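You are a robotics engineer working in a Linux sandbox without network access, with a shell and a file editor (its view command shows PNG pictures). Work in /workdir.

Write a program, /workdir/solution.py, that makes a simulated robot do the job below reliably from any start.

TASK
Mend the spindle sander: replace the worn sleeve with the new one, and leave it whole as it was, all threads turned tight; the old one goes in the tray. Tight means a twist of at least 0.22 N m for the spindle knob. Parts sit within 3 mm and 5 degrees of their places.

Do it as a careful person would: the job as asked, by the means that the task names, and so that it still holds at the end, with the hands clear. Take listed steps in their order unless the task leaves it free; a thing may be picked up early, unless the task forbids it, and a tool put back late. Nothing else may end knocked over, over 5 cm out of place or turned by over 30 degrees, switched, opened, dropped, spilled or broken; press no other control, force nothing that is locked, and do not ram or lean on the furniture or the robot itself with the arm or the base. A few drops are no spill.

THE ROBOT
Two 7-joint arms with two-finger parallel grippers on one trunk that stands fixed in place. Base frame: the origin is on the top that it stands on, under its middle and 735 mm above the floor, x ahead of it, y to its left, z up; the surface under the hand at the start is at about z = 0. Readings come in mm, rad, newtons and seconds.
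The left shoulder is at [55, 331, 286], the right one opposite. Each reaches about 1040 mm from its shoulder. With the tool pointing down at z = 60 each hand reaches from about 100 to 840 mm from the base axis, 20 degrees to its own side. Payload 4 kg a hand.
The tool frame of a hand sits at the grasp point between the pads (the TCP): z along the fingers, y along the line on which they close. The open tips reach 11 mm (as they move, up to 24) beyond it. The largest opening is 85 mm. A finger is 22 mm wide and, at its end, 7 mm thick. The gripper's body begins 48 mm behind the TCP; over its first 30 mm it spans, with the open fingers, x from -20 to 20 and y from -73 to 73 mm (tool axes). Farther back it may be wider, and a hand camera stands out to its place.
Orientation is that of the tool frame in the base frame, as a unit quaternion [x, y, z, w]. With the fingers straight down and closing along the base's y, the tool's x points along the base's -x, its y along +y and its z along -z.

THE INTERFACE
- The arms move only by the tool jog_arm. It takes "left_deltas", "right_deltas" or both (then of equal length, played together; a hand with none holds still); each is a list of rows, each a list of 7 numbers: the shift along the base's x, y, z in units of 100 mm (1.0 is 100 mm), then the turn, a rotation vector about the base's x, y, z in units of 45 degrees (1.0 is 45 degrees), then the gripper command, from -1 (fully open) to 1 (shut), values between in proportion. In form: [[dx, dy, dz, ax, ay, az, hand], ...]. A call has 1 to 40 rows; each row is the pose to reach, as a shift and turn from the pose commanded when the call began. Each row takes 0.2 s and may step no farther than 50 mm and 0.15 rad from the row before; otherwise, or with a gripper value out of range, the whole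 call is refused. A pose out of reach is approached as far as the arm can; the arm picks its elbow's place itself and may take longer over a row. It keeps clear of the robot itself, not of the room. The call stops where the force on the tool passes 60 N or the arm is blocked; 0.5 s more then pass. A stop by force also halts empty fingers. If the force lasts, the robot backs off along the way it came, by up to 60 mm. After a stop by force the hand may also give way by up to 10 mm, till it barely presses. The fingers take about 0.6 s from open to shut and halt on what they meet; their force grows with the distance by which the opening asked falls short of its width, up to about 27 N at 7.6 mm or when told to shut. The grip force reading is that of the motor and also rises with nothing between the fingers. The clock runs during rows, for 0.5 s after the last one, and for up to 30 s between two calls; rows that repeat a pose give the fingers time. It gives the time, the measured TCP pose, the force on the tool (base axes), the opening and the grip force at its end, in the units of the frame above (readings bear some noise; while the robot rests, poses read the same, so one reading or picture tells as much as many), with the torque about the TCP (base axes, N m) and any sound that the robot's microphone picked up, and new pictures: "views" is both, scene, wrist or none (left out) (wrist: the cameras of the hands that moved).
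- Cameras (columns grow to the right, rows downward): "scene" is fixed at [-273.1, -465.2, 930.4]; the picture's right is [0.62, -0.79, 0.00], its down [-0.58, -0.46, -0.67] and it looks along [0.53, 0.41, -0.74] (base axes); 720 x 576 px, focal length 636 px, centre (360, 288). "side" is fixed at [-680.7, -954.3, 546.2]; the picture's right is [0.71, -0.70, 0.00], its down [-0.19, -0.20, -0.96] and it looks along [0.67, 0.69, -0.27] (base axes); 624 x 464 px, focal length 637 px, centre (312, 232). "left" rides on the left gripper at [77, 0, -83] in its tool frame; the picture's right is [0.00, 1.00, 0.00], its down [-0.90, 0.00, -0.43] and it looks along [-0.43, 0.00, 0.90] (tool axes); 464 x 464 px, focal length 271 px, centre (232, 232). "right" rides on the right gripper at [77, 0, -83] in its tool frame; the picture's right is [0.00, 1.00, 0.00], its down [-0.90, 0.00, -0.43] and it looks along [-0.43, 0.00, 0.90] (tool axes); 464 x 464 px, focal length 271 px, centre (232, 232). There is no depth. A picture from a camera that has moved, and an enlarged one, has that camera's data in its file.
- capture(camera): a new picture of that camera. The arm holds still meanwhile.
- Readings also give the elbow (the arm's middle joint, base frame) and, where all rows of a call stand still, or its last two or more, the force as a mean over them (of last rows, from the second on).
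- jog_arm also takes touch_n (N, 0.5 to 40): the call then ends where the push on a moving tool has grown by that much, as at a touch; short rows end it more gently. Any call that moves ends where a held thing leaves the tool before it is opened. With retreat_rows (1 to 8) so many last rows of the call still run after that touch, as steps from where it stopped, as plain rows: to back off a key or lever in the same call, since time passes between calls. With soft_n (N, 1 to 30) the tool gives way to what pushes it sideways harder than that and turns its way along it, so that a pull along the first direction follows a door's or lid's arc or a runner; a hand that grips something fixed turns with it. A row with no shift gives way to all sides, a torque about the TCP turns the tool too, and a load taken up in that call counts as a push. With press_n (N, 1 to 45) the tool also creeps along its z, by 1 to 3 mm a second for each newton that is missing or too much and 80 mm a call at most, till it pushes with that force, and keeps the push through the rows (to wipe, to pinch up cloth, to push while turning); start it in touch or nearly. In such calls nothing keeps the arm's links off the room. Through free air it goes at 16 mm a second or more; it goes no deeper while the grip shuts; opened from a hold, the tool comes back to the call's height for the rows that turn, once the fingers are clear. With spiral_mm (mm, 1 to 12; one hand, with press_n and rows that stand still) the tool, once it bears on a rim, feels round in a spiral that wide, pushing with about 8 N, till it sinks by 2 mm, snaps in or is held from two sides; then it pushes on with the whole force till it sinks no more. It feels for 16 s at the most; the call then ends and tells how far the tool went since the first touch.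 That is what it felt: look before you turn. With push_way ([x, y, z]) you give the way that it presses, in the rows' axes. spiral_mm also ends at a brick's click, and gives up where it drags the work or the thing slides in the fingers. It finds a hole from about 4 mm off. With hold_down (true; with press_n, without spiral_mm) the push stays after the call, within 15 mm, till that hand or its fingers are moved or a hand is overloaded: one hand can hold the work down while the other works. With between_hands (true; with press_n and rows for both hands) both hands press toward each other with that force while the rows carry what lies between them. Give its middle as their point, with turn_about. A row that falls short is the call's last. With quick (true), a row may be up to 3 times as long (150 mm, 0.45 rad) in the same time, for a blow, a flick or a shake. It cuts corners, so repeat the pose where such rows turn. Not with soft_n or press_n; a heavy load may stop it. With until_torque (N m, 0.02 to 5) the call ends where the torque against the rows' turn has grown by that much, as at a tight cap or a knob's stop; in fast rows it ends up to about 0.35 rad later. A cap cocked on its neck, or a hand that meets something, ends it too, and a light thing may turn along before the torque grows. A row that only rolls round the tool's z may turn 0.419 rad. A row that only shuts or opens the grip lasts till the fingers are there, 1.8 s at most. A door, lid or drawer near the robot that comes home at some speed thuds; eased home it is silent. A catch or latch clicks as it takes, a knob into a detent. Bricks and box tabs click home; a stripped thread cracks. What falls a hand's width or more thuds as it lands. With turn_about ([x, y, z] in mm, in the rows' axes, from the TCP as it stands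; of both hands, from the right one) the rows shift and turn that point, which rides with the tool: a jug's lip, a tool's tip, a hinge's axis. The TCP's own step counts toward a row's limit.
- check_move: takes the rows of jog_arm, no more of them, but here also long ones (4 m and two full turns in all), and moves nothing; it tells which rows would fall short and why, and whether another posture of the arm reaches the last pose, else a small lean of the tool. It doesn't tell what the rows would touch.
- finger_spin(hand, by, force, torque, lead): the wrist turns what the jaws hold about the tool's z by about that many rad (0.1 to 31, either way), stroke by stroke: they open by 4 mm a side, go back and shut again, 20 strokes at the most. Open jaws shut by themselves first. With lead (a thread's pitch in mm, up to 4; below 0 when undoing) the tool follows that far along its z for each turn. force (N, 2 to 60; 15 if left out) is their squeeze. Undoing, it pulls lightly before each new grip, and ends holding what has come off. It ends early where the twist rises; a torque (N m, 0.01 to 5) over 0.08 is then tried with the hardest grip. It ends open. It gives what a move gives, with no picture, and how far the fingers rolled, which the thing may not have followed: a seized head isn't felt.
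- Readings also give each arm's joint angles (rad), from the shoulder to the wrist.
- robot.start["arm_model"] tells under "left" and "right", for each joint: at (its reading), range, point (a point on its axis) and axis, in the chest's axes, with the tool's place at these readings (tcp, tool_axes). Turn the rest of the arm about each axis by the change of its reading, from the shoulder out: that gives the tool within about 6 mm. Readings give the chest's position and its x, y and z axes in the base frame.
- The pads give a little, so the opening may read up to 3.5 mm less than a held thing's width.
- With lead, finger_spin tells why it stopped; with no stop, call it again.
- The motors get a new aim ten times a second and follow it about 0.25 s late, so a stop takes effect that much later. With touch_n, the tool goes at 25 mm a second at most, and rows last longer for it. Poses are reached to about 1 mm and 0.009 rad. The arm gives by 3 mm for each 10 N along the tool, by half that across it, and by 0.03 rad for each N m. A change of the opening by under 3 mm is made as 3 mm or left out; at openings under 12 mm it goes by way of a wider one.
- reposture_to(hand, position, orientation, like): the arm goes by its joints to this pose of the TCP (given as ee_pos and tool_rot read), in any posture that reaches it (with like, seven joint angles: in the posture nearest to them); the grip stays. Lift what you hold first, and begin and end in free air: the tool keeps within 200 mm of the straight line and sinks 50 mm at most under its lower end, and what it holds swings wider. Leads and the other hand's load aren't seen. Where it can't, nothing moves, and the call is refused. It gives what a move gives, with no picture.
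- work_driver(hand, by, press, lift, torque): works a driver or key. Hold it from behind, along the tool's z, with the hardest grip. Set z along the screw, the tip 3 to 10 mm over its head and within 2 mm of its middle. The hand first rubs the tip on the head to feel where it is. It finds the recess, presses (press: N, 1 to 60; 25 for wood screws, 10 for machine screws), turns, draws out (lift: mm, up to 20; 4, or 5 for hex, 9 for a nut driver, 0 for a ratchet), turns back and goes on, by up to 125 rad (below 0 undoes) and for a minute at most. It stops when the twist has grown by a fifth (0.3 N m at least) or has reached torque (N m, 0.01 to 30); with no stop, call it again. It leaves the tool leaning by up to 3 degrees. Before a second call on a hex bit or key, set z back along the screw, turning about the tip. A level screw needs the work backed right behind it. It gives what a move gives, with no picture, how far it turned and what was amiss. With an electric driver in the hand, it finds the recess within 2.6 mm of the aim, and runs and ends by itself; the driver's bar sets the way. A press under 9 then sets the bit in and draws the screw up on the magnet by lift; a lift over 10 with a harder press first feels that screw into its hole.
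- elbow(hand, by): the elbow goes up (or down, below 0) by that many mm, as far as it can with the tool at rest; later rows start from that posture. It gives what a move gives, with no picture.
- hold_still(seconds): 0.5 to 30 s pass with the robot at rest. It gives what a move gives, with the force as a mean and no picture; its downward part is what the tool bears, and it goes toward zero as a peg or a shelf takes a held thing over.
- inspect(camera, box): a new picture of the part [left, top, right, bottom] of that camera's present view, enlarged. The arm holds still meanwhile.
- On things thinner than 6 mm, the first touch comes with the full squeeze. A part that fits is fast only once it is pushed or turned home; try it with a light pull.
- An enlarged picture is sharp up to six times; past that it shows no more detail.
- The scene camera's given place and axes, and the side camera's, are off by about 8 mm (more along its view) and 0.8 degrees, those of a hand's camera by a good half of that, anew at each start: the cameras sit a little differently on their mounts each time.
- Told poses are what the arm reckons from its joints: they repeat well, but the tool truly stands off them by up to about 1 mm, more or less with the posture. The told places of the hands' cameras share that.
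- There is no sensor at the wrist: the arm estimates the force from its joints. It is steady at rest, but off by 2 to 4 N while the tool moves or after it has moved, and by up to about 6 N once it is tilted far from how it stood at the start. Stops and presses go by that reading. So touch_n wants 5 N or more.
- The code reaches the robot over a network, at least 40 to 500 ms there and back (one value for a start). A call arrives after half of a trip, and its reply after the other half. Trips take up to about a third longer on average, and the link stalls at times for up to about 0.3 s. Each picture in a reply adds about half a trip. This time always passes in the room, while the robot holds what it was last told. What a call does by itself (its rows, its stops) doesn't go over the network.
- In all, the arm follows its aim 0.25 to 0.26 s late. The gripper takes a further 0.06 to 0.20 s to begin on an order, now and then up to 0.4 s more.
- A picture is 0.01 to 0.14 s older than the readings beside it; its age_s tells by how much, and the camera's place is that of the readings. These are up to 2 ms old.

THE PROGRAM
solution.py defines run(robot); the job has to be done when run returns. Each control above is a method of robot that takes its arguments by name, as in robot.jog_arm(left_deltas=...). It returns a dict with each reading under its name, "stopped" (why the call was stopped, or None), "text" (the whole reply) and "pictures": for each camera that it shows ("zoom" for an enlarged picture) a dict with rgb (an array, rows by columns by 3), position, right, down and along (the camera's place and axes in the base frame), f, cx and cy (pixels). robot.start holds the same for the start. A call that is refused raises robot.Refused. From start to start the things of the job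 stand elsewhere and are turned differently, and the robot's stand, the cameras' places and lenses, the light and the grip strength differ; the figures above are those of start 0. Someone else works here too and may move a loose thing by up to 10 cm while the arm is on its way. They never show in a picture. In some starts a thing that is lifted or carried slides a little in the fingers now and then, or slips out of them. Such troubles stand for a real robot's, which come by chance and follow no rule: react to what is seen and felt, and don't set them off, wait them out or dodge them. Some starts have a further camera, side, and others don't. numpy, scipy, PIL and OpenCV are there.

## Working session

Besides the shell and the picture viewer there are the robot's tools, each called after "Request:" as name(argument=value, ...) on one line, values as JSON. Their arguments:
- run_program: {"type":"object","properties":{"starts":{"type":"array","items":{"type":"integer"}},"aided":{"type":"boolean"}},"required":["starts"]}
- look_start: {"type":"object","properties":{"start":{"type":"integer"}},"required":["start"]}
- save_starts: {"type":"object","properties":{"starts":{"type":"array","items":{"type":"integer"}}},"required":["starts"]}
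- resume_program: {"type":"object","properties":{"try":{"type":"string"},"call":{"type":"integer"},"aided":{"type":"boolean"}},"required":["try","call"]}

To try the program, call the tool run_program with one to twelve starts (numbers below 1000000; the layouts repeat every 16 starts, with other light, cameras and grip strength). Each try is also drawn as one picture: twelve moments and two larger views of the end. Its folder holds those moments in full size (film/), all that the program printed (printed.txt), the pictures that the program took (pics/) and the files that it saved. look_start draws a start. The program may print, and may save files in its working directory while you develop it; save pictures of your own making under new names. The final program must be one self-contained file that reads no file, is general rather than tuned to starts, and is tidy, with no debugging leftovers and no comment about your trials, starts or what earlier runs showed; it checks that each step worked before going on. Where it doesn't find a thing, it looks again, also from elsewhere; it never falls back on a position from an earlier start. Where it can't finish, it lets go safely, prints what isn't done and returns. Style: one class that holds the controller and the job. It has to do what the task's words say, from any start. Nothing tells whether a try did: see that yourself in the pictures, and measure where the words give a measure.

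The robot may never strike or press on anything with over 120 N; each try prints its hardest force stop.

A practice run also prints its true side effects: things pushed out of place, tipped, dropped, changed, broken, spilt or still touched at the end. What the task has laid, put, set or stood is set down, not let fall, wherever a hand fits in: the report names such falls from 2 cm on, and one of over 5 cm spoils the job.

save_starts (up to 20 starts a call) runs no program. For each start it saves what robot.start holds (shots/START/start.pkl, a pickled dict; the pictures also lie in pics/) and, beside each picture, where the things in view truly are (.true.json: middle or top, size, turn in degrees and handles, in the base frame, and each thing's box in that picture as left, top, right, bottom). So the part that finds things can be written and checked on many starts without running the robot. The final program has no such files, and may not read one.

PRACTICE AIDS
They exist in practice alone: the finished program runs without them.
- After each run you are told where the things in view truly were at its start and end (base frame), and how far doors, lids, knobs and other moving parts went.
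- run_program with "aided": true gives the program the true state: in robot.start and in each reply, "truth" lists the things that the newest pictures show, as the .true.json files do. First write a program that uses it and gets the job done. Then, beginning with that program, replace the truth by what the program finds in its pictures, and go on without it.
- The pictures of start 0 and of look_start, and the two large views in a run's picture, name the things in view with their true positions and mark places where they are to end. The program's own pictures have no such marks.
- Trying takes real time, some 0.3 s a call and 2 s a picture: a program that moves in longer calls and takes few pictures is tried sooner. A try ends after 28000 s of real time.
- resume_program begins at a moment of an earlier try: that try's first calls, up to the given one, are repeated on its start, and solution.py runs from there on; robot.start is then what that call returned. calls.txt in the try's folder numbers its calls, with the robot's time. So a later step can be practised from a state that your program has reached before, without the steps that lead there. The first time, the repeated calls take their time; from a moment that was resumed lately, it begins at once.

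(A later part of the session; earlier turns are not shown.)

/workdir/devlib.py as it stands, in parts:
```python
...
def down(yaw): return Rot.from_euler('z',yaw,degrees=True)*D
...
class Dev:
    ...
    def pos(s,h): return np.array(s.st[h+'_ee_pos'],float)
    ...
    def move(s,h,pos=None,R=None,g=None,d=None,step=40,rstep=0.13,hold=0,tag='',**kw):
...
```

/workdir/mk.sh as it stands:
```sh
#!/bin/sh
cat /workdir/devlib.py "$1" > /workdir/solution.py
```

```bash
cd /workdir; cat > e5.py <<'E'
def run(robot):
    d=Dev(robot); h='right'
    import io,contextlib
    P=np.array(d.truth['new sleeve']['centre']); P[2]=0
    if P[1]>50 and P[0]<200: h='left'
    yaw={'right':-180,'left':180}[h] if P[0]<150 else {'right':-80,'left':80}[h]
    if P[0]<150 and h=='right' and P[1]>-100: yaw=-200
    if P[0]>300: yaw=-7
    def mv(*a,**k):
        with contextlib.redirect_stdout(io.StringIO()) as f: r=d.move(h,*a,**k)
        t={x['name']:x for x in (r.get('truth') or [])}.get('new sleeve')
        ex=f.getvalue()[f.getvalue().index('el='):].strip()
        print(k.get('tag'),r['time'],d.pos(h),r[h+'_width'],r[h+'_finger_force'],ex[:160],t and (t['centre'],t['tilt']))
        return r
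    if h=='right' and P[0]>300: d.move('left',[300,450,400])
    mv([200,P[1],330],down(yaw/2),tag='a')
    mv(P+[0,0,230],down(yaw),tag='over',views='wrist')
    P=np.array(d.truth['new sleeve']['centre']); P[2]=0
    mv(P+[0,0,110],tag='near',views='wrist')
    P2=np.array(d.truth['new sleeve']['centre']); P2[2]=0
    if np.linalg.norm(P2-P)>3: P=P2; mv(P+[0,0,110],tag='near2',views='wrist')
    mv(P+[0,0,62],tag='at')
    mv(g=1,tag='shut')
    mv(d=[0,0,20],tag='lift')
    mv(P+[0,0,250],tag='lift',views='wrist')
    mv([200,0,260],tag='carry',views='wrist')
    mv([250,100,260],tag='carry')
    mv(P+[0,0,250],tag='carry',views='wrist')
E
./mk.sh e5.py
```

```text
(no output)
```

Request:
run_program(starts=[0,1,2,3,4,5,6,7,8,9,10,11], aided=true)

```text
start 0: the program ran to its end; ended at 21 s after 10 calls; force stops 0; side effects: none; picture: runs/008_start0/film.png
truly, at the start (base frame, mm): new sleeve middle [59.0, -134.0, 37.0], turned -141.0 degrees; drum washer middle [186.0, 32.0, 116.0], turned -97.0 degrees; brass collar middle [186.0, 32.0, 127.0], turned -97.0 degrees; spindle guard middle [218.0, 29.0, 101.0], turned -97.0 degrees; spindle knob middle [186.0, 32.0, 147.0], turned -97.0 degrees; worn sleeve middle [186.0, 32.0, 73.0], turned -97.0 degrees; worn tray top [268.0, 259.0, 6.0], turned -97.0 degrees; leaflet middle [292.0, -322.0, 133.0], turned -97.0 degrees; tray middle [268.0, 259.0, 18.0], turned -97.0 degrees
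truly, at the end (base frame, mm): new sleeve middle [59.0, -134.0, 37.0], turned -141.0 degrees; drum washer middle [186.0, 32.0, 116.0], turned -97.0 degrees; brass collar middle [186.0, 32.0, 127.0], turned -97.0 degrees; spindle guard middle [218.0, 29.0, 101.0], turned -97.0 degrees; spindle knob middle [186.0, 32.0, 147.0], turned -97.0 degrees; worn sleeve middle [186.0, 32.0, 73.0], turned -97.0 degrees; worn tray top [268.0, 259.0, 6.0], turned -97.0 degrees; leaflet middle [292.0, -322.0, 133.0], turned -97.0 degrees; tray middle [268.0, 259.0, 18.0], turned -97.0 degrees
a 3.2 [ 199.7 -134.   330.2] 85.3 0.0 el=[20.0, -384.9, 701.0]  [] ([59.0, -134.0, 37.0], 0)
over 6.7 [  59.  -133.9  229.7] 85.3 0.1 el=[-7.1, -399.1, 696.0]  [] ([59.0, -134.0, 37.0], 0)
near 8.3 [  59.  -133.4  109.9] 85.3 0.0 el=[113.9, -267.1, 698.1]  [] ([59.0, -134.0, 37.0], 0)
at 9.5 [  59.  -133.6  106.7] 85.3 0.0 el=[150.0, -257.9, 690.9]  ['right hand out of reach, approached as far as the arm can: row 1 (row 1: joint 4 at its end (1 is at the shoulder); short by 21.0 m ([59.0, -134.0, 37.0], 0)
shut 11.2 [  58.9 -133.7  106.6] 0.0 22.0 el=[150.0, -257.9, 690.9]  [] ([59.0, -134.0, 37.0], 0)
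lift 12.0 [  59.1 -132.9  127. ] 0.0 21.7 el=[137.0, -290.1, 697.9]  [] ([59.0, -134.0, 37.0], 0)
lift 14.8 [  58.1 -133.9  295.4] 0.0 21.9 el=[-92.1, -403.2, 670.9]  [] ([59.0, -134.0, 37.0], 0)
carry 16.6 [200.1   0.8 304.8] 0.0 22.0 el=[155.0, -298.1, 695.2]  [] ([59.0, -134.0, 37.0], 0)
carry 18.1 [249.9 100.6 305.1] 0.0 21.6 el=[228.0, -209.0, 652.1]  [] ([59.0, -134.0, 37.0], 0)
carry 20.5 [  58.2 -133.5  295. ] 0.0 22.1 el=[-91.9, -401.8, 672.0]  [] ([59.0, -134.0, 37.0], 0)

start 1: the program ran to its end; ended at 17 s after 11 calls; force stops 0; side effects: spindle sleeve is still touched; picture: runs/008_start1/film.png
truly, at the start (base frame, mm): new sleeve middle [373.0, 42.0, 37.0], turned 23.0 degrees; drum washer middle [186.0, 32.0, 116.0], turned -97.0 degrees; brass collar middle [186.0, 32.0, 127.0], turned -97.0 degrees; spindle guard middle [218.0, 29.0, 101.0], turned -97.0 degrees; spindle knob middle [186.0, 32.0, 147.0], turned -97.0 degrees; worn sleeve middle [186.0, 32.0, 73.0], turned -97.0 degrees; worn tray top [268.0, 259.0, 6.0], turned -97.0 degrees; leaflet middle [251.0, -316.0, 133.0], turned -99.0 degrees; tray middle [268.0, 259.0, 18.0], turned -97.0 degrees
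truly, at the end (base frame, mm): new sleeve middle [373.0, 42.0, 225.0], turned 23.0 degrees; drum washer middle [186.0, 32.0, 116.0], turned -97.0 degrees; brass collar middle [186.0, 32.0, 127.0], turned -97.0 degrees; spindle guard middle [218.0, 29.0, 101.0], turned -97.0 degrees; spindle knob middle [186.0, 32.0, 147.0], turned -97.0 degrees; worn sleeve middle [186.0, 32.0, 73.0], turned -97.0 degrees; worn tray top [268.0, 259.0, 6.0], turned -97.0 degrees; tray middle [268.0, 259.0, 18.0], turned -97.0 degrees; leaflet middle [251.0, -316.0, 133.0], turned -99.0 degrees
 t=2.2 p=[299.7 449.5 399.9] err=[-0.3 -0.5 -0.1] rerr=[0. 0. 0.] F=[-0.3, -0.7, -1.3] T=[0.05, -0.31, 0.35] w=85.3 gf=0.0 q7=2.707 el=[28.0, 582.0, 621.1]  []
a 4.0 [199.5  42.4 330.2] 85.3 0.0 el=[120.0, -255.0, 696.1]  [] ([373.0, 42.0, 37.0], 0)
over 5.6 [373.3  42.4 229.8] 85.3 0.0 el=[212.8, -200.1, 656.1]  [] ([373.0, 42.0, 37.0], 0)
near 7.1 [373.1  42.6 110.7] 85.3 0.1 el=[247.1, -161.1, 623.0]  [] ([373.0, 42.0, 37.0], 0)
at 8.3 [372.3  42.1  61.2] 85.3 0.1 el=[265.1, -141.9, 601.0]  [] ([373.0, 42.0, 37.0], 0)
shut 10.1 [372.9  41.9  62.1] 41.6 31.2 el=[264.9, -142.1, 602.2]  [] ([373.0, 42.0, 37.0], 0)
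lift 10.9 [372.8  42.1  82. ] 41.6 30.6 el=[259.0, -151.0, 611.1]  [] ([373.0, 42.0, 57.0], 0)
lift 12.5 [372.7  42.4 250.3] 41.6 30.8 el=[206.9, -204.9, 660.0]  [] ([372.0, 42.0, 225.0], 0)
carry 14.4 [199.6   0.1 259.5] 41.6 30.7 el=[113.9, -272.9, 699.1]  [] ([200.0, 0.0, 234.0], 0)
carry 15.8 [250.4 100.6 259.6] 41.6 30.9 el=[164.9, -186.2, 667.1]  [] ([250.0, 100.0, 234.0], 0)
carry 17.3 [372.8  42.4 250.1] 41.6 30.7 el=[211.2, -208.1, 659.0]  [] ([373.0, 42.0, 225.0], 0)

start 2: the program ran to its end; ended at 20 s after 10 calls; force stops 0; side effects: spindle sleeve is still touched; picture: runs/008_start2/film.png
truly, at the start (base frame, mm): new sleeve middle [95.0, -88.0, 37.0], turned -84.0 degrees; drum washer middle [186.0, 132.0, 116.0], turned -97.0 degrees; brass collar middle [186.0, 132.0, 127.0], turned -97.0 degrees; spindle guard middle [218.0, 129.0, 101.0], turned -97.0 degrees; spindle knob middle [186.0, 132.0, 147.0], turned -97.0 degrees; worn sleeve middle [186.0, 132.0, 73.0], turned -97.0 degrees; worn tray top [268.0, 359.0, 6.0], turned -97.0 degrees; leaflet middle [279.0, -215.0, 133.0], turned -95.0 degrees; tray middle [268.0, 359.0, 18.0], turned -97.0 degrees
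truly, at the end (base frame, mm): new sleeve middle [94.0, -87.0, 225.0], turned -84.0 degrees; drum washer middle [186.0, 132.0, 116.0], turned -97.0 degrees; brass collar middle [186.0, 132.0, 127.0], turned -97.0 degrees; spindle guard middle [218.0, 129.0, 101.0], turned -97.0 degrees; spindle knob middle [186.0, 132.0, 147.0], turned -97.0 degrees; worn sleeve middle [186.0, 132.0, 73.0], turned -97.0 degrees; worn tray top [268.0, 359.0, 6.0], turned -97.0 degrees; leaflet middle [279.0, -215.0, 133.0], turned -95.0 degrees; tray middle [268.0, 359.0, 18.0], turned -97.0 degrees
a 3.5 [199.9 -87.9 329.5] 85.1 0.0 el=[52.9, -357.2, 706.0]  [] ([95.0, -88.0, 37.0], 0)
over 6.9 [ 95.3 -88.1 229.7] 85.1 0.0 el=[57.1, -351.0, 706.0]  [] ([95.0, -88.0, 37.0], 0)
near 8.4 [ 94.9 -87.4 109.5] 85.1 0.0 el=[94.0, -236.9, 694.9]  [] ([95.0, -88.0, 37.0], 0)
at 9.5 [ 95.3 -88.3  61.5] 85.1 0.0 el=[103.0, -172.0, 673.9]  [] ([95.0, -88.0, 37.0], 0)
shut 11.4 [ 94.5 -88.1  62.2] 40.0 37.3 el=[102.0, -173.1, 673.9]  [] ([94.0, -88.0, 37.0], 0)
lift 12.2 [ 95.2 -87.7  81.6] 40.0 37.0 el=[100.0, -201.0, 684.1]  [] ([94.0, -87.0, 57.0], 0)
lift 13.8 [ 94.7 -88.5 249.7] 40.0 37.3 el=[53.0, -363.1, 704.9]  [] ([94.0, -88.0, 225.0], 0)
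carry 16.0 [200.    0.  259.8] 40.0 37.0 el=[99.1, -267.0, 699.9]  [] ([199.0, 0.0, 235.0], 0)
carry 17.4 [249.6 100.1 259.1] 40.0 36.8 el=[144.1, -177.9, 669.1]  [] ([249.0, 100.0, 234.0], 0)
carry 20.2 [ 94.9 -87.4 249.9] 40.0 37.0 el=[52.9, -362.0, 705.1]  [] ([94.0, -87.0, 225.0], 0)

start 3: the program ran to its end; ended at 19 s after 10 calls; force stops 0; side effects: spindle sleeve is still touched; picture: runs/008_start3/film.png
truly, at the start (base frame, mm): new sleeve middle [103.0, -82.0, 37.0], turned -6.0 degrees; drum washer middle [186.0, 132.0, 116.0], turned -97.0 degrees; brass collar middle [186.0, 132.0, 127.0], turned -97.0 degrees; spindle guard middle [218.0, 129.0, 101.0], turned -97.0 degrees; spindle knob middle [186.0, 132.0, 147.0], turned -97.0 degrees; worn sleeve middle [186.0, 132.0, 73.0], turned -97.0 degrees; worn tray top [268.0, 359.0, 6.0], turned -97.0 degrees; tray middle [268.0, 359.0, 18.0], turned -97.0 degrees; leaflet middle [292.0, -222.0, 133.0], turned -97.0 degrees
truly, at the end (base frame, mm): new sleeve middle [103.0, -82.0, 225.0], turned -5.0 degrees; drum washer middle [186.0, 132.0, 116.0], turned -97.0 degrees; brass collar middle [186.0, 132.0, 127.0], turned -97.0 degrees; spindle guard middle [218.0, 129.0, 101.0], turned -97.0 degrees; spindle knob middle [186.0, 132.0, 147.0], turned -97.0 degrees; worn sleeve middle [186.0, 132.0, 73.0], turned -97.0 degrees; worn tray top [268.0, 359.0, 6.0], turned -97.0 degrees; leaflet middle [292.0, -222.0, 133.0], turned -97.0 degrees; tray middle [268.0, 359.0, 18.0], turned -97.0 degrees
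a 3.5 [199.3 -82.3 329.4] 85.3 0.0 el=[55.0, -354.0, 705.9]  [] ([103.0, -82.0, 37.0], 0)
over 6.9 [103.  -82.1 229.2] 85.3 0.1 el=[60.1, -342.9, 706.0]  [] ([103.0, -82.0, 37.0], 0)
near 8.5 [103.  -81.8 109.6] 85.3 0.1 el=[94.0, -232.9, 693.9]  [] ([103.0, -82.0, 37.0], 0)
at 9.6 [103.  -82.7  61.7] 85.3 0.1 el=[105.0, -171.1, 673.1]  [] ([103.0, -82.0, 37.0], 0)
shut 11.5 [102.6 -82.4  62.2] 39.4 39.8 el=[103.9, -171.0, 673.0]  [] ([102.0, -83.0, 37.0], 0)
lift 12.4 [102.8 -82.2  82.1] 39.4 39.2 el=[99.8, -197.9, 684.1]  [] ([103.0, -83.0, 57.0], 0)
lift 14.1 [102.8 -82.6 249.5] 39.4 38.8 el=[57.0, -356.1, 706.1]  [] ([103.0, -83.0, 224.0], 0)
carry 15.7 [200.4   0.2 260. ] 39.4 39.4 el=[96.9, -265.9, 700.0]  [] ([200.0, 0.0, 235.0], 0)
carry 17.0 [249.7 100.6 259.7] 39.4 39.0 el=[136.1, -175.0, 668.9]  [] ([250.0, 100.0, 235.0], 0)
carry 19.0 [102.7 -82.2 250.2] 39.4 38.9 el=[57.1, -357.0, 705.9]  [] ([102.0, -82.0, 225.0], 0)

start 4: the program ran to its end; ended at 24 s after 10 calls; force stops 0; side effects: spindle sleeve is still touched; picture: runs/008_start4/film.png
truly, at the start (base frame, mm): new sleeve middle [51.0, -113.0, 37.0], turned -177.0 degrees; drum washer middle [186.0, 32.0, 116.0], turned -97.0 degrees; brass collar middle [186.0, 32.0, 127.0], turned -97.0 degrees; spindle guard middle [218.0, 29.0, 101.0], turned -97.0 degrees; spindle knob middle [186.0, 32.0, 147.0], turned -97.0 degrees; worn sleeve middle [186.0, 32.0, 73.0], turned -97.0 degrees; worn tray top [268.0, 259.0, 6.0], turned -97.0 degrees; tray middle [268.0, 259.0, 18.0], turned -97.0 degrees; leaflet middle [278.0, -326.0, 133.0], turned -95.0 degrees
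truly, at the end (base frame, mm): new sleeve middle [52.0, -114.0, 224.0], turned -176.0 degrees; drum washer middle [186.0, 32.0, 116.0], turned -97.0 degrees; brass collar middle [186.0, 32.0, 127.0], turned -97.0 degrees; spindle guard middle [218.0, 29.0, 101.0], turned -97.0 degrees; spindle knob middle [186.0, 32.0, 147.0], turned -97.0 degrees; worn sleeve middle [186.0, 32.0, 73.0], turned -97.0 degrees; worn tray top [268.0, 259.0, 6.0], turned -97.0 degrees; leaflet middle [278.0, -326.0, 133.0], turned -95.0 degrees; tray middle [268.0, 259.0, 18.0], turned -97.0 degrees
a 3.4 [ 199.2 -113.7  330.3] 85.3 0.1 el=[36.9, -374.1, 704.0]  [] ([51.0, -113.0, 37.0], 0)
over 6.8 [  50.8 -113.4  229.9] 85.3 0.1 el=[32.9, -382.0, 701.8]  [] ([51.0, -113.0, 37.0], 0)
near 8.8 [  50.4 -113.   109.9] 85.3 0.1 el=[106.1, -251.0, 696.8]  [] ([51.0, -113.0, 37.0], 0)
at 12.5 [  51.1 -112.2   62.4] 85.3 0.0 el=[293.0, -128.9, 573.2]  [] ([51.0, -113.0, 37.0], 0)
shut 14.7 [  51.  -112.3   62.4] 41.5 26.1 el=[292.0, -129.0, 574.1]  [] ([51.0, -114.0, 37.0], 0)
lift 15.9 [  50.9 -113.1   81.7] 41.5 26.5 el=[280.9, -158.9, 601.0]  [] ([51.0, -115.0, 57.0], 0)
lift 17.8 [  50.5 -112.9  250.6] 41.5 26.7 el=[305.1, -284.9, 626.0]  [] ([50.0, -114.0, 225.0], 0)
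carry 19.8 [152.8 -36.8 261.1] 41.5 26.7 el=[346.2, -278.1, 591.1]  ['the right upper arm leant on something, up to 100 N', 'stopped in row 5 (right hand): the arm was blocked (upper arm on something o ([153.0, -37.0, 235.0], 2)
carry 22.1 [169.1 -14.8 266.7] 41.5 26.7 el=[338.0, -274.1, 596.9]  ['the right upper arm leant on something, up to 63 N', 'stopped in row 3 (right hand): the arm was blocked (upper arm on something ou ([170.0, -15.0, 241.0], 3)
carry 23.8 [  51.4 -113.8  249.3] 41.5 26.5 el=[279.2, -300.1, 643.9]  [] ([52.0, -115.0, 224.0], 3)

start 5: the program ran to its end; ended at 20 s after 10 calls; force stops 0; side effects: none; picture: runs/008_start5/film.png
truly, at the start (base frame, mm): new sleeve middle [125.0, -157.0, 37.0], turned 104.0 degrees; drum washer middle [186.0, 32.0, 116.0], turned -96.0 degrees; brass collar middle [186.0, 32.0, 127.0], turned -96.0 degrees; spindle guard middle [218.0, 29.0, 101.0], turned -96.0 degrees; spindle knob middle [186.0, 32.0, 147.0], turned -96.0 degrees; worn sleeve middle [186.0, 32.0, 73.0], turned -96.0 degrees; worn tray top [268.0, 260.0, 6.0], turned -96.0 degrees; tray middle [268.0, 260.0, 18.0], turned -96.0 degrees
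truly, at the end (base frame, mm): new sleeve middle [125.0, -157.0, 37.0], turned 104.0 degrees; drum washer middle [186.0, 32.0, 116.0], turned -96.0 degrees; brass collar middle [186.0, 32.0, 127.0], turned -96.0 degrees; spindle guard middle [218.0, 29.0, 101.0], turned -96.0 degrees; spindle knob middle [186.0, 32.0, 147.0], turned -96.0 degrees; worn sleeve middle [186.0, 32.0, 73.0], turned -96.0 degrees; worn tray top [268.0, 260.0, 6.0], turned -96.0 degrees; leaflet middle [290.0, -312.0, 133.0], turned -96.0 degrees; tray middle [268.0, 260.0, 18.0], turned -96.0 degrees
a 3.2 [ 200.4 -157.2  330.3] 85.1 0.0 el=[7.1, -397.0, 697.9]  [] ([125.0, -157.0, 37.0], 0)
over 6.4 [ 124.8 -156.7  230.2] 85.1 0.0 el=[-15.2, -390.8, 695.1]  [] ([125.0, -157.0, 37.0], 0)
near 8.0 [ 125.3 -157.1  125.8] 85.1 0.0 el=[97.9, -316.0, 705.0]  ['right hand out of reach, approached as far as the arm can: row 4 (row 4: joint 4 at its end (1 is at the shoulder); short by 15.0 mm ([125.0, -157.0, 37.0], 0)
at 9.1 [ 125.6 -156.7  122.2] 85.1 0.1 el=[125.0, -318.0, 701.1]  ['right hand out of reach, approached as far as the arm can: row 1 (row 1: joint 4 at its end (1 is at the shoulder); short by 21.0 m ([125.0, -157.0, 37.0], 0)
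shut 10.5 [ 125.6 -156.7  122.1] 0.0 29.9 el=[125.0, -318.0, 701.1]  [] ([125.0, -157.0, 37.0], 0)
lift 11.3 [ 125.9 -156.2  142.3] 0.0 30.1 el=[84.0, -337.0, 705.9]  [] ([125.0, -157.0, 37.0], 0)
lift 13.2 [ 124.8 -156.5  310.3] 0.0 29.4 el=[-107.1, -364.9, 671.0]  [] ([125.0, -157.0, 37.0], 0)
carry 15.6 [200.4   0.3 320.9] 0.0 30.1 el=[155.2, -303.8, 694.9]  [] ([125.0, -157.0, 37.0], 0)
carry 16.8 [250.1 100.1 319.9] 0.0 29.7 el=[231.0, -211.0, 650.9]  [] ([125.0, -157.0, 37.0], 0)
carry 19.7 [ 125.6 -156.4  310.7] 0.0 29.7 el=[-106.1, -362.9, 671.2]  [] ([125.0, -157.0, 37.0], 0)

start 6: the program ran to its end; ended at 17 s after 10 calls; force stops 0; side effects: spindle sleeve is still touched; picture: runs/008_start6/film.png
truly, at the start (base frame, mm): new sleeve middle [123.0, -45.0, 37.0], turned -18.0 degrees; drum washer middle [186.0, 132.0, 116.0], turned -97.0 degrees; brass collar middle [186.0, 132.0, 127.0], turned -97.0 degrees; spindle guard middle [218.0, 129.0, 101.0], turned -97.0 degrees; spindle knob middle [186.0, 132.0, 147.0], turned -97.0 degrees; worn sleeve middle [186.0, 132.0, 73.0], turned -97.0 degrees; worn tray top [268.0, 359.0, 6.0], turned -97.0 degrees; leaflet middle [283.0, -210.0, 133.0], turned -95.0 degrees; tray middle [268.0, 359.0, 18.0], turned -97.0 degrees
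truly, at the end (base frame, mm): new sleeve middle [124.0, -45.0, 225.0], turned -18.0 degrees; drum washer middle [186.0, 132.0, 116.0], turned -97.0 degrees; brass collar middle [186.0, 132.0, 127.0], turned -97.0 degrees; spindle guard middle [218.0, 129.0, 101.0], turned -97.0 degrees; spindle knob middle [186.0, 132.0, 147.0], turned -97.0 degrees; worn sleeve middle [186.0, 132.0, 73.0], turned -97.0 degrees; worn tray top [268.0, 359.0, 6.0], turned -97.0 degrees; leaflet middle [283.0, -210.0, 133.0], turned -95.0 degrees; tray middle [268.0, 359.0, 18.0], turned -97.0 degrees
a 3.5 [200.3 -44.5 329.5] 85.3 0.1 el=[69.1, -322.1, 706.2]  [] ([123.0, -45.0, 37.0], 0)
over 6.8 [122.9 -44.3 229.9] 85.3 0.0 el=[72.0, -305.7, 706.0]  [] ([123.0, -45.0, 37.0], 0)
near 8.2 [123.  -44.7 109.4] 85.3 0.1 el=[87.9, -204.9, 686.8]  [] ([123.0, -45.0, 37.0], 0)
at 9.2 [122.9 -45.3  61.5] 85.3 0.1 el=[100.1, -153.0, 665.1]  [] ([123.0, -45.0, 37.0], 0)
shut 10.9 [123.2 -45.4  61.8] 41.5 34.3 el=[99.9, -153.0, 666.0]  [] ([123.0, -45.0, 37.0], 0)
lift 11.6 [123.2 -45.5  82.1] 41.5 33.6 el=[93.9, -175.8, 676.0]  [] ([123.0, -45.0, 57.0], 0)
lift 13.2 [123.  -44.9 250.1] 41.5 33.7 el=[68.0, -317.1, 706.1]  [] ([123.0, -45.0, 225.0], 0)
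carry 14.5 [200.2   0.3 259.9] 41.5 33.4 el=[87.1, -262.2, 700.2]  [] ([200.0, 1.0, 235.0], 0)
carry 15.7 [250.3 100.4 260.3] 41.5 34.2 el=[119.0, -166.1, 669.0]  [] ([250.0, 101.0, 235.0], 0)
carry 17.4 [123.7 -45.3 249.6] 41.5 34.5 el=[68.0, -317.0, 706.1]  [] ([123.0, -45.0, 225.0], 0)

start 7: the program ran to its end; ended at 17 s after 11 calls; force stops 0; side effects: spindle sleeve is still touched; picture: runs/008_start7/film.png
truly, at the start (base frame, mm): new sleeve middle [355.0, 122.0, 37.0], turned -28.0 degrees; drum washer middle [186.0, 82.0, 116.0], turned -96.0 degrees; brass collar middle [186.0, 82.0, 127.0], turned -96.0 degrees; spindle guard middle [218.0, 79.0, 101.0], turned -96.0 degrees; spindle knob middle [186.0, 82.0, 147.0], turned -96.0 degrees; worn sleeve middle [186.0, 82.0, 73.0], turned -96.0 degrees; worn tray top [268.0, 310.0, 6.0], turned -96.0 degrees; leaflet middle [286.0, -262.0, 133.0], turned -96.0 degrees; tray middle [268.0, 310.0, 18.0], turned -96.0 degrees
truly, at the end (base frame, mm): new sleeve middle [355.0, 122.0, 225.0], turned -28.0 degrees; drum washer middle [186.0, 82.0, 116.0], turned -96.0 degrees; brass collar middle [186.0, 82.0, 127.0], turned -96.0 degrees; spindle guard middle [218.0, 79.0, 101.0], turned -96.0 degrees; spindle knob middle [186.0, 82.0, 147.0], turned -96.0 degrees; worn sleeve middle [186.0, 82.0, 73.0], turned -96.0 degrees; worn tray top [268.0, 310.0, 6.0], turned -96.0 degrees; tray middle [268.0, 310.0, 18.0], turned -96.0 degrees; leaflet middle [286.0, -262.0, 133.0], turned -96.0 degrees
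 t=1.2 p=[299.7 449.7 399.8] err=[-0.3 -0.3 -0.2] rerr=[ 0.11 -0.34 -0.11] F=[1.0, 0.4, 1.9] T=[-0.22, 0.14, -0.03] w=85.2 gf=0.0 q7=-2.761 el=[3.9, 338.1, 703.0]  []
a 2.8 [199.4 122.7 330.1] 85.2 0.1 el=[118.9, -180.1, 674.0]  [] ([355.0, 122.0, 37.0], 0)
over 4.5 [355.7 122.8 229.6] 85.2 0.0 el=[197.9, -133.0, 631.1]  [] ([355.0, 122.0, 37.0], 0)
near 5.9 [355.4 122.6 110. ] 85.2 0.1 el=[223.9, -99.9, 598.0]  [] ([355.0, 122.0, 37.0], 0)
at 7.0 [355.2 122.7  62.7] 85.2 0.1 el=[233.0, -80.9, 578.1]  [] ([355.0, 122.0, 37.0], 0)
shut 8.8 [355.  122.5  62.2] 41.1 29.2 el=[233.0, -80.9, 578.1]  [] ([355.0, 123.0, 37.0], 0)
lift 9.7 [355.  122.5  82. ] 41.1 29.2 el=[229.1, -88.9, 587.0]  [] ([355.0, 123.0, 57.0], 0)
lift 11.4 [354.8 121.8 250.2] 41.1 29.1 el=[196.0, -138.9, 635.0]  [] ([355.0, 122.0, 225.0], 0)
carry 13.8 [199.8   0.3 259.8] 41.1 28.9 el=[101.0, -267.9, 700.1]  [] ([200.0, 1.0, 235.0], 0)
carry 15.8 [249.8  99.9 260.9] 41.1 29.4 el=[142.0, -177.8, 670.0]  [] ([250.0, 100.0, 236.0], 0)
carry 17.0 [355.  121.5 250.4] 41.1 29.6 el=[197.0, -139.1, 635.0]  [] ([355.0, 122.0, 225.0], 0)

start 8: the program ran to its end; ended at 21 s after 10 calls; force stops 0; side effects: none; picture: runs/008_start8/film.png
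truly, at the start (base frame, mm): new sleeve middle [77.0, -128.0, 37.0], turned -54.0 degrees; drum washer middle [186.0, 32.0, 116.0], turned -96.0 degrees; brass collar middle [186.0, 32.0, 127.0], turned -96.0 degrees; spindle guard middle [218.0, 29.0, 101.0], turned -96.0 degrees; spindle knob middle [186.0, 32.0, 147.0], turned -96.0 degrees; worn sleeve middle [186.0, 32.0, 73.0], turned -96.0 degrees; worn tray top [268.0, 260.0, 6.0], turned -96.0 degrees; tray middle [268.0, 260.0, 18.0], turned -96.0 degrees; leaflet middle [281.0, -323.0, 133.0], turned -96.0 degrees
truly, at the end (base frame, mm): new sleeve middle [77.0, -128.0, 37.0], turned -54.0 degrees; drum washer middle [186.0, 32.0, 116.0], turned -96.0 degrees; brass collar middle [186.0, 32.0, 127.0], turned -96.0 degrees; spindle guard middle [218.0, 29.0, 101.0], turned -96.0 degrees; spindle knob middle [186.0, 32.0, 147.0], turned -96.0 degrees; worn sleeve middle [186.0, 32.0, 73.0], turned -96.0 degrees; worn tray top [268.0, 260.0, 6.0], turned -96.0 degrees; leaflet middle [281.0, -323.0, 133.0], turned -96.0 degrees; tray middle [268.0, 260.0, 18.0], turned -96.0 degrees
a 3.3 [ 200.  -127.9  330. ] 85.0 0.1 el=[13.9, -376.0, 702.0]  [] ([77.0, -128.0, 37.0], 0)
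over 6.7 [  77.1 -128.2  229.6] 85.0 0.1 el=[-14.0, -384.0, 697.0]  [] ([77.0, -128.0, 37.0], 0)
near 8.4 [  77.2 -127.3  109.9] 85.0 0.0 el=[115.8, -266.9, 698.1]  [] ([77.0, -128.0, 37.0], 0)
at 10.0 [  76.6 -128.    96.1] 85.0 0.2 el=[181.9, -243.2, 679.2]  ['right hand out of reach, approached as far as the arm can: row 1 (row 1: joint 4 at its end (1 is at the shoulder); short by 11.0 m ([77.0, -128.0, 37.0], 0)
shut 11.8 [  76.7 -127.7   95.9] 0.0 23.9 el=[180.8, -241.9, 679.0]  [] ([77.0, -128.0, 37.0], 0)
lift 12.8 [  76.7 -127.6  116.1] 0.0 24.2 el=[173.9, -272.8, 687.0]  [] ([77.0, -128.0, 37.0], 0)
lift 14.8 [  76.4 -127.5  284.6] 0.0 24.0 el=[211.9, -402.1, 672.0]  [] ([77.0, -128.0, 37.0], 0)
carry 16.7 [200.    0.2 293.7] 0.0 24.2 el=[252.0, -303.0, 660.0]  [] ([77.0, -128.0, 37.0], 0)
carry 18.4 [250.2 100.1 294.1] 0.0 23.5 el=[293.1, -209.9, 615.2]  [] ([77.0, -128.0, 37.0], 0)
carry 20.7 [  76.9 -127.9  284.5] 0.0 23.8 el=[206.0, -404.2, 673.8]  [] ([77.0, -128.0, 37.0], 0)

start 9: the program ran to its end; ended at 17 s after 10 calls; force stops 0; side effects: none; picture: runs/008_start9/film.png
truly, at the start (base frame, mm): new sleeve middle [23.0, 97.0, 37.0], turned -144.0 degrees; drum washer middle [186.0, 132.0, 116.0], turned -97.0 degrees; brass collar middle [186.0, 132.0, 127.0], turned -97.0 degrees; spindle guard middle [218.0, 129.0, 101.0], turned -97.0 degrees; spindle knob middle [186.0, 132.0, 147.0], turned -97.0 degrees; worn sleeve middle [186.0, 132.0, 73.0], turned -97.0 degrees; worn tray top [268.0, 359.0, 6.0], turned -97.0 degrees; tray middle [268.0, 359.0, 18.0], turned -97.0 degrees; leaflet middle [269.0, -229.0, 133.0], turned -96.0 degrees
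truly, at the end (base frame, mm): new sleeve middle [23.0, 97.0, 37.0], turned -144.0 degrees; drum washer middle [186.0, 132.0, 116.0], turned -97.0 degrees; brass collar middle [186.0, 132.0, 127.0], turned -97.0 degrees; spindle guard middle [218.0, 129.0, 101.0], turned -97.0 degrees; spindle knob middle [186.0, 132.0, 147.0], turned -97.0 degrees; worn sleeve middle [186.0, 132.0, 73.0], turned -97.0 degrees; worn tray top [268.0, 359.0, 6.0], turned -97.0 degrees; tray middle [268.0, 359.0, 18.0], turned -97.0 degrees; leaflet middle [269.0, -229.0, 133.0], turned -96.0 degrees
a 4.2 [273.3 230.9 345.2] 85.0 0.0 el=[139.0, -16.9, 512.1]  ['left hand out of reach, approached as far as the arm can: row 9 (row 9: joint 6, 7 at its end (1 is at the shoulder); short by 20.0  ([23.0, 97.0, 37.0], 0)
over 5.2 [271.8 232.3 343.8] 85.0 0.1 el=[140.0, -16.9, 511.1]  ['left hand out of reach, approached as far as the arm can: row 1 (row 1: joint 6, 7 at its end (1 is at the shoulder); short by 13.0  ([23.0, 97.0, 37.0], 0)
near 6.9 [271. 232. 223.] 85.0 0.0 el=[158.0, -47.9, 443.9]  [] ([23.0, 97.0, 37.0], 0)
at 8.3 [271.8 232.7 174.5] 85.0 0.1 el=[170.1, -56.8, 411.0]  [] ([23.0, 97.0, 37.0], 0)
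shut 9.9 [271.8 232.5 174.8] 0.0 26.3 el=[170.1, -56.8, 411.0]  [] ([23.0, 97.0, 37.0], 0)
lift 10.9 [271.8 232.3 195.6] 0.0 26.9 el=[165.1, -53.0, 424.8]  [] ([23.0, 97.0, 37.0], 0)
lift 12.7 [271.6 233.1 345.6] 0.0 26.2 el=[144.0, -15.9, 509.9]  ['left hand out of reach, approached as far as the arm can: row 5 (row 5: joint 6, 7 at its end (1 is at the shoulder); short by 17.0  ([23.0, 97.0, 37.0], 0)
carry 13.8 [273.7 232.7 345.8] 0.0 26.7 el=[145.1, -16.1, 510.9]  ['left hand out of reach, approached as far as the arm can: row 1 (row 1: joint 6, 7 at its end (1 is at the shoulder); short by 32.0  ([23.0, 97.0, 37.0], 0)
carry 15.3 [323.7 333.3 345.9] 0.0 27.3 el=[210.1, 54.9, 567.0]  [] ([23.0, 97.0, 37.0], 0)
carry 16.9 [186.3 331.2 338.8] 0.0 26.6 el=[132.1, 30.0, 573.0]  ["left hand out of reach, approached as far as the arm can: row 4 (row 4: the arm would meet the robot's body; short by 14.0 mm and 0.0 ([23.0, 97.0, 37.0], 0)

start 10: the program ran to its end; ended at 24 s after 10 calls; force stops 0; side effects: none; picture: runs/008_start10/film.png
truly, at the start (base frame, mm): new sleeve middle [85.0, -162.0, 37.0], turned -25.0 degrees; drum washer middle [186.0, 82.0, 116.0], turned -97.0 degrees; brass collar middle [186.0, 82.0, 127.0], turned -97.0 degrees; spindle guard middle [218.0, 79.0, 101.0], turned -97.0 degrees; spindle knob middle [186.0, 82.0, 147.0], turned -97.0 degrees; worn sleeve middle [186.0, 82.0, 73.0], turned -97.0 degrees; worn tray top [268.0, 309.0, 6.0], turned -97.0 degrees; leaflet middle [292.0, -272.0, 133.0], turned -97.0 degrees; tray middle [268.0, 309.0, 18.0], turned -97.0 degrees
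truly, at the end (base frame, mm): new sleeve middle [85.0, -162.0, 37.0], turned -25.0 degrees; drum washer middle [186.0, 82.0, 116.0], turned -97.0 degrees; brass collar middle [186.0, 82.0, 127.0], turned -97.0 degrees; spindle guard middle [218.0, 79.0, 101.0], turned -97.0 degrees; spindle knob middle [186.0, 82.0, 147.0], turned -97.0 degrees; worn sleeve middle [186.0, 82.0, 73.0], turned -97.0 degrees; worn tray top [268.0, 309.0, 6.0], turned -97.0 degrees; leaflet middle [292.0, -272.0, 133.0], turned -97.0 degrees
a 3.4 [ 199.7 -162.2  330.1] 85.1 0.1 el=[1.9, -401.9, 696.2]  [] ([85.0, -162.0, 37.0], 0)
over 7.0 [  85.  -161.8  229.9] 85.1 0.1 el=[-42.1, -408.8, 685.9]  [] ([85.0, -162.0, 37.0], 0)
near 9.6 [  84.7 -161.7  139. ] 85.1 0.1 el=[58.9, -338.9, 707.1]  ['right hand out of reach, approached as far as the arm can: row 4 (row 4: joint 4 at its end (1 is at the shoulder); short by 29.0 mm ([85.0, -162.0, 37.0], 0)
at 11.1 [  84.7 -161.6  139. ] 85.1 0.2 el=[58.9, -338.9, 707.1]  ['right hand out of reach, approached as far as the arm can: row 1 (row 1: joint 4 at its end (1 is at the shoulder); short by 24.0 mm ([85.0, -162.0, 37.0], 0)
shut 13.1 [  84.7 -161.6  138.9] 0.0 34.0 el=[58.9, -338.9, 707.1]  [] ([85.0, -162.0, 37.0], 0)
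lift 14.3 [  84.8 -161.3  158.9] 0.0 34.1 el=[23.8, -360.9, 703.9]  [] ([85.0, -162.0, 37.0], 0)
lift 16.4 [  84.  -161.8  326.9] 0.0 34.7 el=[-80.0, -428.2, 670.1]  [] ([85.0, -162.0, 37.0], 0)
carry 18.8 [199.5   1.1 336.6] 0.0 34.4 el=[120.9, -297.2, 701.1]  [] ([85.0, -162.0, 37.0], 0)
carry 20.6 [249.9 101.1 336.4] 0.0 34.3 el=[196.1, -207.0, 663.9]  [] ([85.0, -162.0, 37.0], 0)
carry 23.2 [  84.7 -161.6  327. ] 0.0 34.2 el=[-80.0, -429.1, 670.0]  [] ([85.0, -162.0, 37.0], 0)

start 11: the program ran to its end; ended at 21 s after 10 calls; force stops 0; side effects: spindle sleeve is still touched; picture: runs/008_start11/film.png
truly, at the start (base frame, mm): new sleeve middle [122.0, -93.0, 37.0], turned -167.0 degrees; drum washer middle [186.0, 132.0, 116.0], turned -97.0 degrees; brass collar middle [186.0, 132.0, 127.0], turned -97.0 degrees; spindle guard middle [218.0, 129.0, 101.0], turned -97.0 degrees; spindle knob middle [186.0, 132.0, 147.0], turned -97.0 degrees; worn sleeve middle [186.0, 132.0, 73.0], turned -97.0 degrees; worn tray top [268.0, 359.0, 6.0], turned -97.0 degrees; leaflet middle [292.0, -222.0, 133.0], turned -97.0 degrees; tray middle [268.0, 359.0, 18.0], turned -97.0 degrees
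truly, at the end (base frame, mm): new sleeve middle [122.0, -93.0, 224.0], turned -167.0 degrees; drum washer middle [186.0, 132.0, 116.0], turned -97.0 degrees; brass collar middle [186.0, 132.0, 127.0], turned -97.0 degrees; spindle guard middle [218.0, 129.0, 101.0], turned -97.0 degrees; spindle knob middle [186.0, 132.0, 147.0], turned -97.0 degrees; worn sleeve middle [186.0, 132.0, 73.0], turned -97.0 degrees; worn tray top [268.0, 359.0, 6.0], turned -97.0 degrees; leaflet middle [292.0, -222.0, 133.0], turned -97.0 degrees; tray middle [268.0, 359.0, 18.0], turned -97.0 degrees
a 3.5 [199.9 -92.8 330.3] 85.3 0.0 el=[54.1, -363.1, 705.0]  [] ([122.0, -93.0, 37.0], 0)
over 7.1 [121.5 -93.1 230.3] 85.3 0.0 el=[57.0, -350.9, 705.9]  [] ([122.0, -93.0, 37.0], 0)
near 8.8 [122.7 -93.  110.4] 85.3 0.1 el=[91.9, -240.2, 696.0]  [] ([122.0, -93.0, 37.0], 0)
at 10.1 [121.9 -92.8  62.5] 85.3 0.1 el=[108.9, -176.8, 674.9]  [] ([122.0, -93.0, 37.0], 0)
shut 12.1 [121.8 -93.1  62.8] 41.8 33.3 el=[107.8, -176.9, 675.2]  [] ([122.0, -93.0, 37.0], 0)
lift 13.1 [122.2 -92.8  82.3] 41.8 33.7 el=[101.9, -204.1, 684.9]  [] ([122.0, -93.0, 57.0], 0)
lift 14.9 [122.  -93.7 250.1] 41.8 34.2 el=[55.1, -363.9, 705.0]  [] ([122.0, -93.0, 224.0], 0)
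carry 16.6 [200.5   0.2 260.2] 41.8 33.3 el=[92.9, -264.0, 700.0]  [] ([200.0, 0.0, 234.0], 0)
carry 18.3 [250.  100.2 259.8] 41.8 33.7 el=[129.2, -172.0, 670.0]  [] ([250.0, 100.0, 234.0], 0)
carry 20.3 [121.7 -93.2 250.3] 41.8 33.4 el=[54.9, -364.0, 705.1]  [] ([122.0, -93.0, 225.0], 0)
```

```bash
cd /workdir; cat > kin.py <<'E'
import numpy as np,pickle
from scipy.spatial.transform import Rotation as Rot
class Arm:
    def __init__(s,m,chest):
        s.q0=np.array(m['at']); s.pt=np.array(m['point'])+chest; s.ax=np.array(m['axis']); s.ax/=np.linalg.norm(s.ax,axis=1)[:,None]
        s.tcp=np.array(m['tcp'])+chest; s.R0=np.array(m['tool_axes']).T; s.rng=np.array(m['range'])
    def fk(s,q):
        R=np.eye(3);t=np.zeros(3);P=[];A=[]
        for i in range(7):
            P.append(R@s.pt[i]+t);A.append(R@s.ax[i])
            Ri=Rot.from_rotvec(s.ax[i]*(q[i]-s.q0[i])).as_matrix()
            t=t+R@(s.pt[i]-Ri@s.pt[i]);R=R@Ri
        return R@s.tcp+t,R@s.R0,np.array(P),np.array(A)
def load(s,h):
    d=pickle.load(open(f'shots/{s}/start.pkl','rb')); return Arm(d['arm_model'][h],np.array(d['chest position'])),d
E
python3 - <<'E'
from kin import *
np.set_printoptions(precision=2,suppress=True,linewidth=200)
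for s in range(16):
    a,d=load(s,'right'); print(s,np.array(d['left_joint angles']),np.round(d['left_elbow']),np.array(d['right_joint angles']),np.round(d['right_elbow']))
for h in ('left','right'):
    a,d=load(0,h); print(a.fk(np.zeros(7)))
a,d=load(0,'right')
print(a.fk([0.204, 0.398, -1.29, 1.909, 0.421, 1.15, 3.054])[0], [186.5,-21.4,240.8])
print(a.fk([1.019, -0.461, -0.216, 2.18, 0.318, 1.271, 1.852])[0], [201.1, -200.0, 330.6])
E
```

```text
0 [-1.35 -0.29 -0.88  1.59 -0.22  1.73 -2.69] [ 26. 211. 688.] [ 0.75  0.33 -0.03  1.44  0.01  1.38  2.36] [ 161. -243.  685.]
1 [ 1.9  -0.51  1.34  1.5   0.5   1.74  2.65] [133. 516. 656.] [ 0.61  0.29 -0.17  1.5   0.05  1.36  2.36] [ 159. -267.  690.]
2 [-0.29  0.02  0.17  1.52 -0.    1.61 -2.68] [ 67. 338. 707.] [ 0.92  0.44  0.07  1.06 -0.03  1.65  2.28] [ 173. -192.  667.]
3 [ 0.35  0.18  0.95  1.56 -0.14  1.48 -2.53] [138. 310. 699.] [ 0.92  0.44  0.06  1.07 -0.03  1.63  2.28] [ 173. -191.  667.]
4 [ 1.97 -0.65  0.97  1.64  0.55  1.86  2.2 ] [165. 558. 624.] [0.81 0.37 0.   1.38 0.   1.4  2.33] [ 168. -224.  679.]
5 [ 0.13  0.05  0.29  1.65 -0.01  1.45 -2.98] [ 82. 333. 706.] [ 0.81  0.37 -0.03  1.11  0.01  1.66  2.31] [ 170. -223.  678.]
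6 [-0.33  0.13  0.36  1.45 -0.04  1.57 -2.46] [111. 353. 703.] [ 0.87  0.42  0.02  1.3  -0.01  1.43  2.29] [ 174. -203.  670.]
7 [-0.04  0.12  0.51  1.49 -0.06  1.55 -2.6 ] [112. 338. 703.] [ 0.86  0.43 -0.    1.28  0.    1.43  2.27] [ 177. -201.  669.]
8 [ 0.1  -0.   -0.06  1.74  0.    1.41  2.98] [ 59. 335. 707.] [ 0.6   0.26 -0.16  1.42  0.04  1.46  2.38] [ 152. -273.  693.]
9 [ 0.29  0.18  0.85  1.49 -0.14  1.53 -2.58] [141. 314. 699.] [ 0.89  0.4   0.1   0.99 -0.04  1.76  2.33] [ 167. -207.  674.]
10 [ 0.13  0.09  0.59  1.41 -0.05  1.66 -2.68] [102. 331. 705.] [ 0.81  0.4  -0.05  1.33  0.02  1.41  2.29] [ 177. -215.  673.]
11 [-0.28 -0.01 -0.    1.46  0.    1.7  -2.87] [ 53. 334. 707.] [ 0.95  0.39  0.22  0.99 -0.09  1.76  2.37] [ 158. -201.  674.]
12 [-0.57 -0.06 -0.18  1.49 -0.01  1.71 -2.75] [ 36. 321. 706.] [ 0.9   0.46 -0.01  1.23  0.    1.45  2.24] [ 182. -186.  662.]
13 [ 0.02  0.02 -0.15  1.75  0.    1.37  2.97] [ 66. 335. 707.] [ 0.71  0.24 -0.01  1.3   0.    1.6   2.42] [ 140. -268.  694.]
14 [ 1.76 -0.59  1.2   1.64  0.56  1.72  2.6 ] [114. 555. 637.] [0.74 0.27 0.   1.26 0.   1.61 2.4 ] [ 146. -258.  691.]
15 [-0.05  0.07  0.46  1.63 -0.03  1.45 -2.62] [ 92. 338. 705.] [ 0.9   0.41  0.06  1.3  -0.02  1.42  2.31] [ 171. -201.  671.]
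(array([  59.92,  328.73, 1330.49]), array([[-1.,  0.,  0.],
       [-0., -1., -0.],
       [ 0., -0.,  1.]]), array([[  59.9 ,  330.1 ,  157.5 ],
       [  59.93,  335.44,  285.8 ],
       [  59.96,  341.88,  496.24],
       [  59.91,  335.42,  706.61],
       [  59.9 ,  329.13,  915.05],
       [  59.9 ,  328.95, 1020.99],
       [  59.92,  328.73, 1188.49]]), array([[ 0.,  0., -1.],
       [-0.,  1.,  0.],
       [ 0.,  0.,  1.],
       [ 0.,  1., -0.],
       [ 0.,  0.,  1.],
       [-0.,  1.,  0.],
       [ 0., -0.,  1.]]))
(array([  59.94, -328.56, 1330.41]), array([[-1.,  0., -0.],
       [-0., -1.,  0.],
       [-0.,  0.,  1.]]), array([[  59.9 , -329.9 ,  157.5 ],
       [  59.94, -335.28,  285.8 ],
       [  59.89, -341.62,  496.25],
       [  59.92, -335.23,  706.56],
       [  59.86, -328.85,  914.95],
       [  59.91, -328.69, 1020.91],
       [  59.91, -328.57, 1188.31]]), array([[ 0.,  0.,  1.],
       [-0.,  1.,  0.],
       [-0.,  0., -1.],
       [ 0.,  1.,  0.],
       [ 0.,  0., -1.],
       [ 0.,  1., -0.],
       [ 0., -0., -1.]]))
[187.02 -20.48 240.96] [186.5, -21.4, 240.8]
[ 201.18 -200.4   330.65] [201.1, -200.0, 330.6]
```

Request:
save_starts(starts=[16,17,18,19,100,101,102,103,1000,1001,1002,1003,1004,1005])

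```text
shots/16: start.pkl, pics/000_scene.true.json, pics/000_right.true.json, pics/000_left.true.json, pics/000_side.true.json
shots/17: start.pkl, pics/000_scene.true.json, pics/000_right.true.json, pics/000_left.true.json, pics/000_side.true.json
shots/18: start.pkl, pics/000_scene.true.json, pics/000_right.true.json, pics/000_left.true.json, pics/000_side.true.json
shots/19: start.pkl, pics/000_scene.true.json, pics/000_right.true.json, pics/000_left.true.json, pics/000_side.true.json
shots/100: start.pkl, pics/000_scene.true.json, pics/000_right.true.json, pics/000_left.true.json, pics/000_side.true.json
shots/101: start.pkl, pics/000_scene.true.json, pics/000_right.true.json, pics/000_left.true.json, pics/000_side.true.json
shots/102: start.pkl, pics/000_scene.true.json, pics/000_right.true.json, pics/000_left.true.json, pics/000_side.true.json
shots/103: start.pkl, pics/000_scene.true.json, pics/000_right.true.json, pics/000_left.true.json, pics/000_side.true.json
shots/1000: start.pkl, pics/000_scene.true.json, pics/000_right.true.json, pics/000_left.true.json, pics/000_side.true.json
shots/1001: start.pkl, pics/000_scene.true.json, pics/000_right.true.json, pics/000_left.true.json, pics/000_side.true.json
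shots/1002: start.pkl, pics/000_scene.true.json, pics/000_right.true.json, pics/000_left.true.json, pics/000_side.true.json
shots/1003: start.pkl, pics/000_scene.true.json, pics/000_right.true.json, pics/000_left.true.json, pics/000_side.true.json
shots/1004: start.pkl, pics/000_scene.true.json, pics/000_right.true.json, pics/000_left.true.json, pics/000_side.true.json
shots/1005: start.pkl, pics/000_scene.true.json, pics/000_right.true.json, pics/000_left.true.json, pics/000_side.true.json
```

```bash
cd /workdir; python3 - <<'E'
import json,pickle,glob,os,numpy as np
for s in sorted(int(os.path.basename(p)) for p in glob.glob('shots/*')):
    if s<16: continue
    d=pickle.load(open(f'shots/{s}/start.pkl','rb'))
    t={x['name']:x for x in json.load(open(f'shots/{s}/pics/000_scene.true.json'))['things']}
    print(s,s%16,'side' in d['pictures'],np.round(d['pictures']['scene']['position']),t.get('new sleeve',{}).get('centre'),t['spindle knob']['centre'],t['spindle knob']['yaw'],np.round(d['left_joint angles'],1),np.round(d['right_joint angles'],1))
E
```

```text
16 0 True [-386.  801. 1036.] [59.0, -134.0, 37.0] [186.0, 32.0, 147.0] -97.0 [ 1.8 -0.4  1.4  1.5  0.4  1.7  2.8] [ 0.8  0.3  0.   1.2 -0.   1.7  2.4]
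17 1 True [-225. -598.  844.] [373.0, 42.0, 37.0] [186.0, 32.0, 147.0] -97.0 [-1.   0.9 -2.   1.6  0.8  1.8  2.2] [ 0.8  0.3  0.   1.2 -0.   1.6  2.4]
18 2 True [   4. -478.  954.] [95.0, -88.0, 37.0] [186.0, 132.0, 147.0] -97.0 [-0.5 -0.   0.1  1.6  0.   1.5 -2.6] [ 0.9  0.5  0.   0.7 -0.   1.9  2.2]
19 3 True [-595. -680.  976.] [103.0, -82.0, 37.0] [186.0, 132.0, 147.0] -97.0 [-1.2 -0.2 -0.9  1.7 -0.2  1.6 -2.8] [ 1.3  0.5  0.8  1.4 -0.3  1.5  2.6]
100 4 True [-108.   30.  790.] [51.0, -113.0, 37.0] [186.0, 32.0, 147.0] -96.0 [ 1.7 -0.5  1.   1.6  0.4  1.8  2.4] [ 0.8  0.4  0.   1.4 -0.   1.4  2.3]
101 5 True [-427.  860.  919.] [125.0, -157.0, 37.0] [186.0, 32.0, 147.0] -97.0 [ 1.9 -0.4  1.4  1.6  0.4  1.6  2.7] [ 0.8  0.3  0.   1.4 -0.   1.5  2.4]
102 6 True [-333. -697.  406.] [123.0, -45.0, 37.0] [186.0, 132.0, 147.0] -97.0 [-1.1 -0.1 -0.6  1.6 -0.1  1.6 -2.6] [ 1.3  0.4  0.8  1.2 -0.3  1.6  2.6]
103 7 True [-624. 1160. 1248.] [355.0, 122.0, 37.0] [186.0, 82.0, 147.0] -96.0 [-0.1  0.2  0.4  1.4 -0.1  1.6 -2.7] [ 0.9  0.5  0.   1.2 -0.   1.4  2.3]
1000 8 True [-217. -519.  930.] [77.0, -128.0, 37.0] [186.0, 32.0, 147.0] -97.0 [ 1.9 -0.4  1.6  1.6  0.4  1.5  2.8] [ 0.8  0.3  0.   1.2 -0.   1.6  2.3]
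1001 9 True [-140. -663.  754.] [23.0, 97.0, 37.0] [186.0, 132.0, 147.0] -97.0 [-0.   0.1  0.6  1.5 -0.1  1.5 -2.6] [ 0.9  0.4  0.1  1.3 -0.   1.4  2.3]
1002 10 True [-371. -390.  902.] [85.0, -162.0, 37.0] [186.0, 82.0, 147.0] -97.0 [ 0.1  0.2  0.7  1.5 -0.1  1.5 -2.6] [ 0.9  0.4  0.1  1.1 -0.   1.6  2.3]
1003 11 True [-254.  576.  854.] [122.0, -93.0, 37.0] [186.0, 132.0, 147.0] -97.0 [-0.1  0.1  0.3  1.6 -0.   1.5 -2.8] [ 0.9  0.4  0.1  1.1 -0.   1.7  2.3]
1004 12 True [-536. -798.  869.] [125.0, -105.0, 37.0] [186.0, 132.0, 147.0] -97.0 [ 0.4  0.2  0.9  1.6 -0.1  1.4 -2.6] [ 0.9  0.4  0.1  1.1 -0.   1.6  2.3]
1005 13 True [-513. -930.  862.] [110.0, -177.0, 37.0] [186.0, 32.0, 147.0] -96.0 [ 0.3  0.2  0.8  1.4 -0.2  1.6 -2.6] [ 0.8  0.3 -0.   1.2  0.   1.6  2.3]
```

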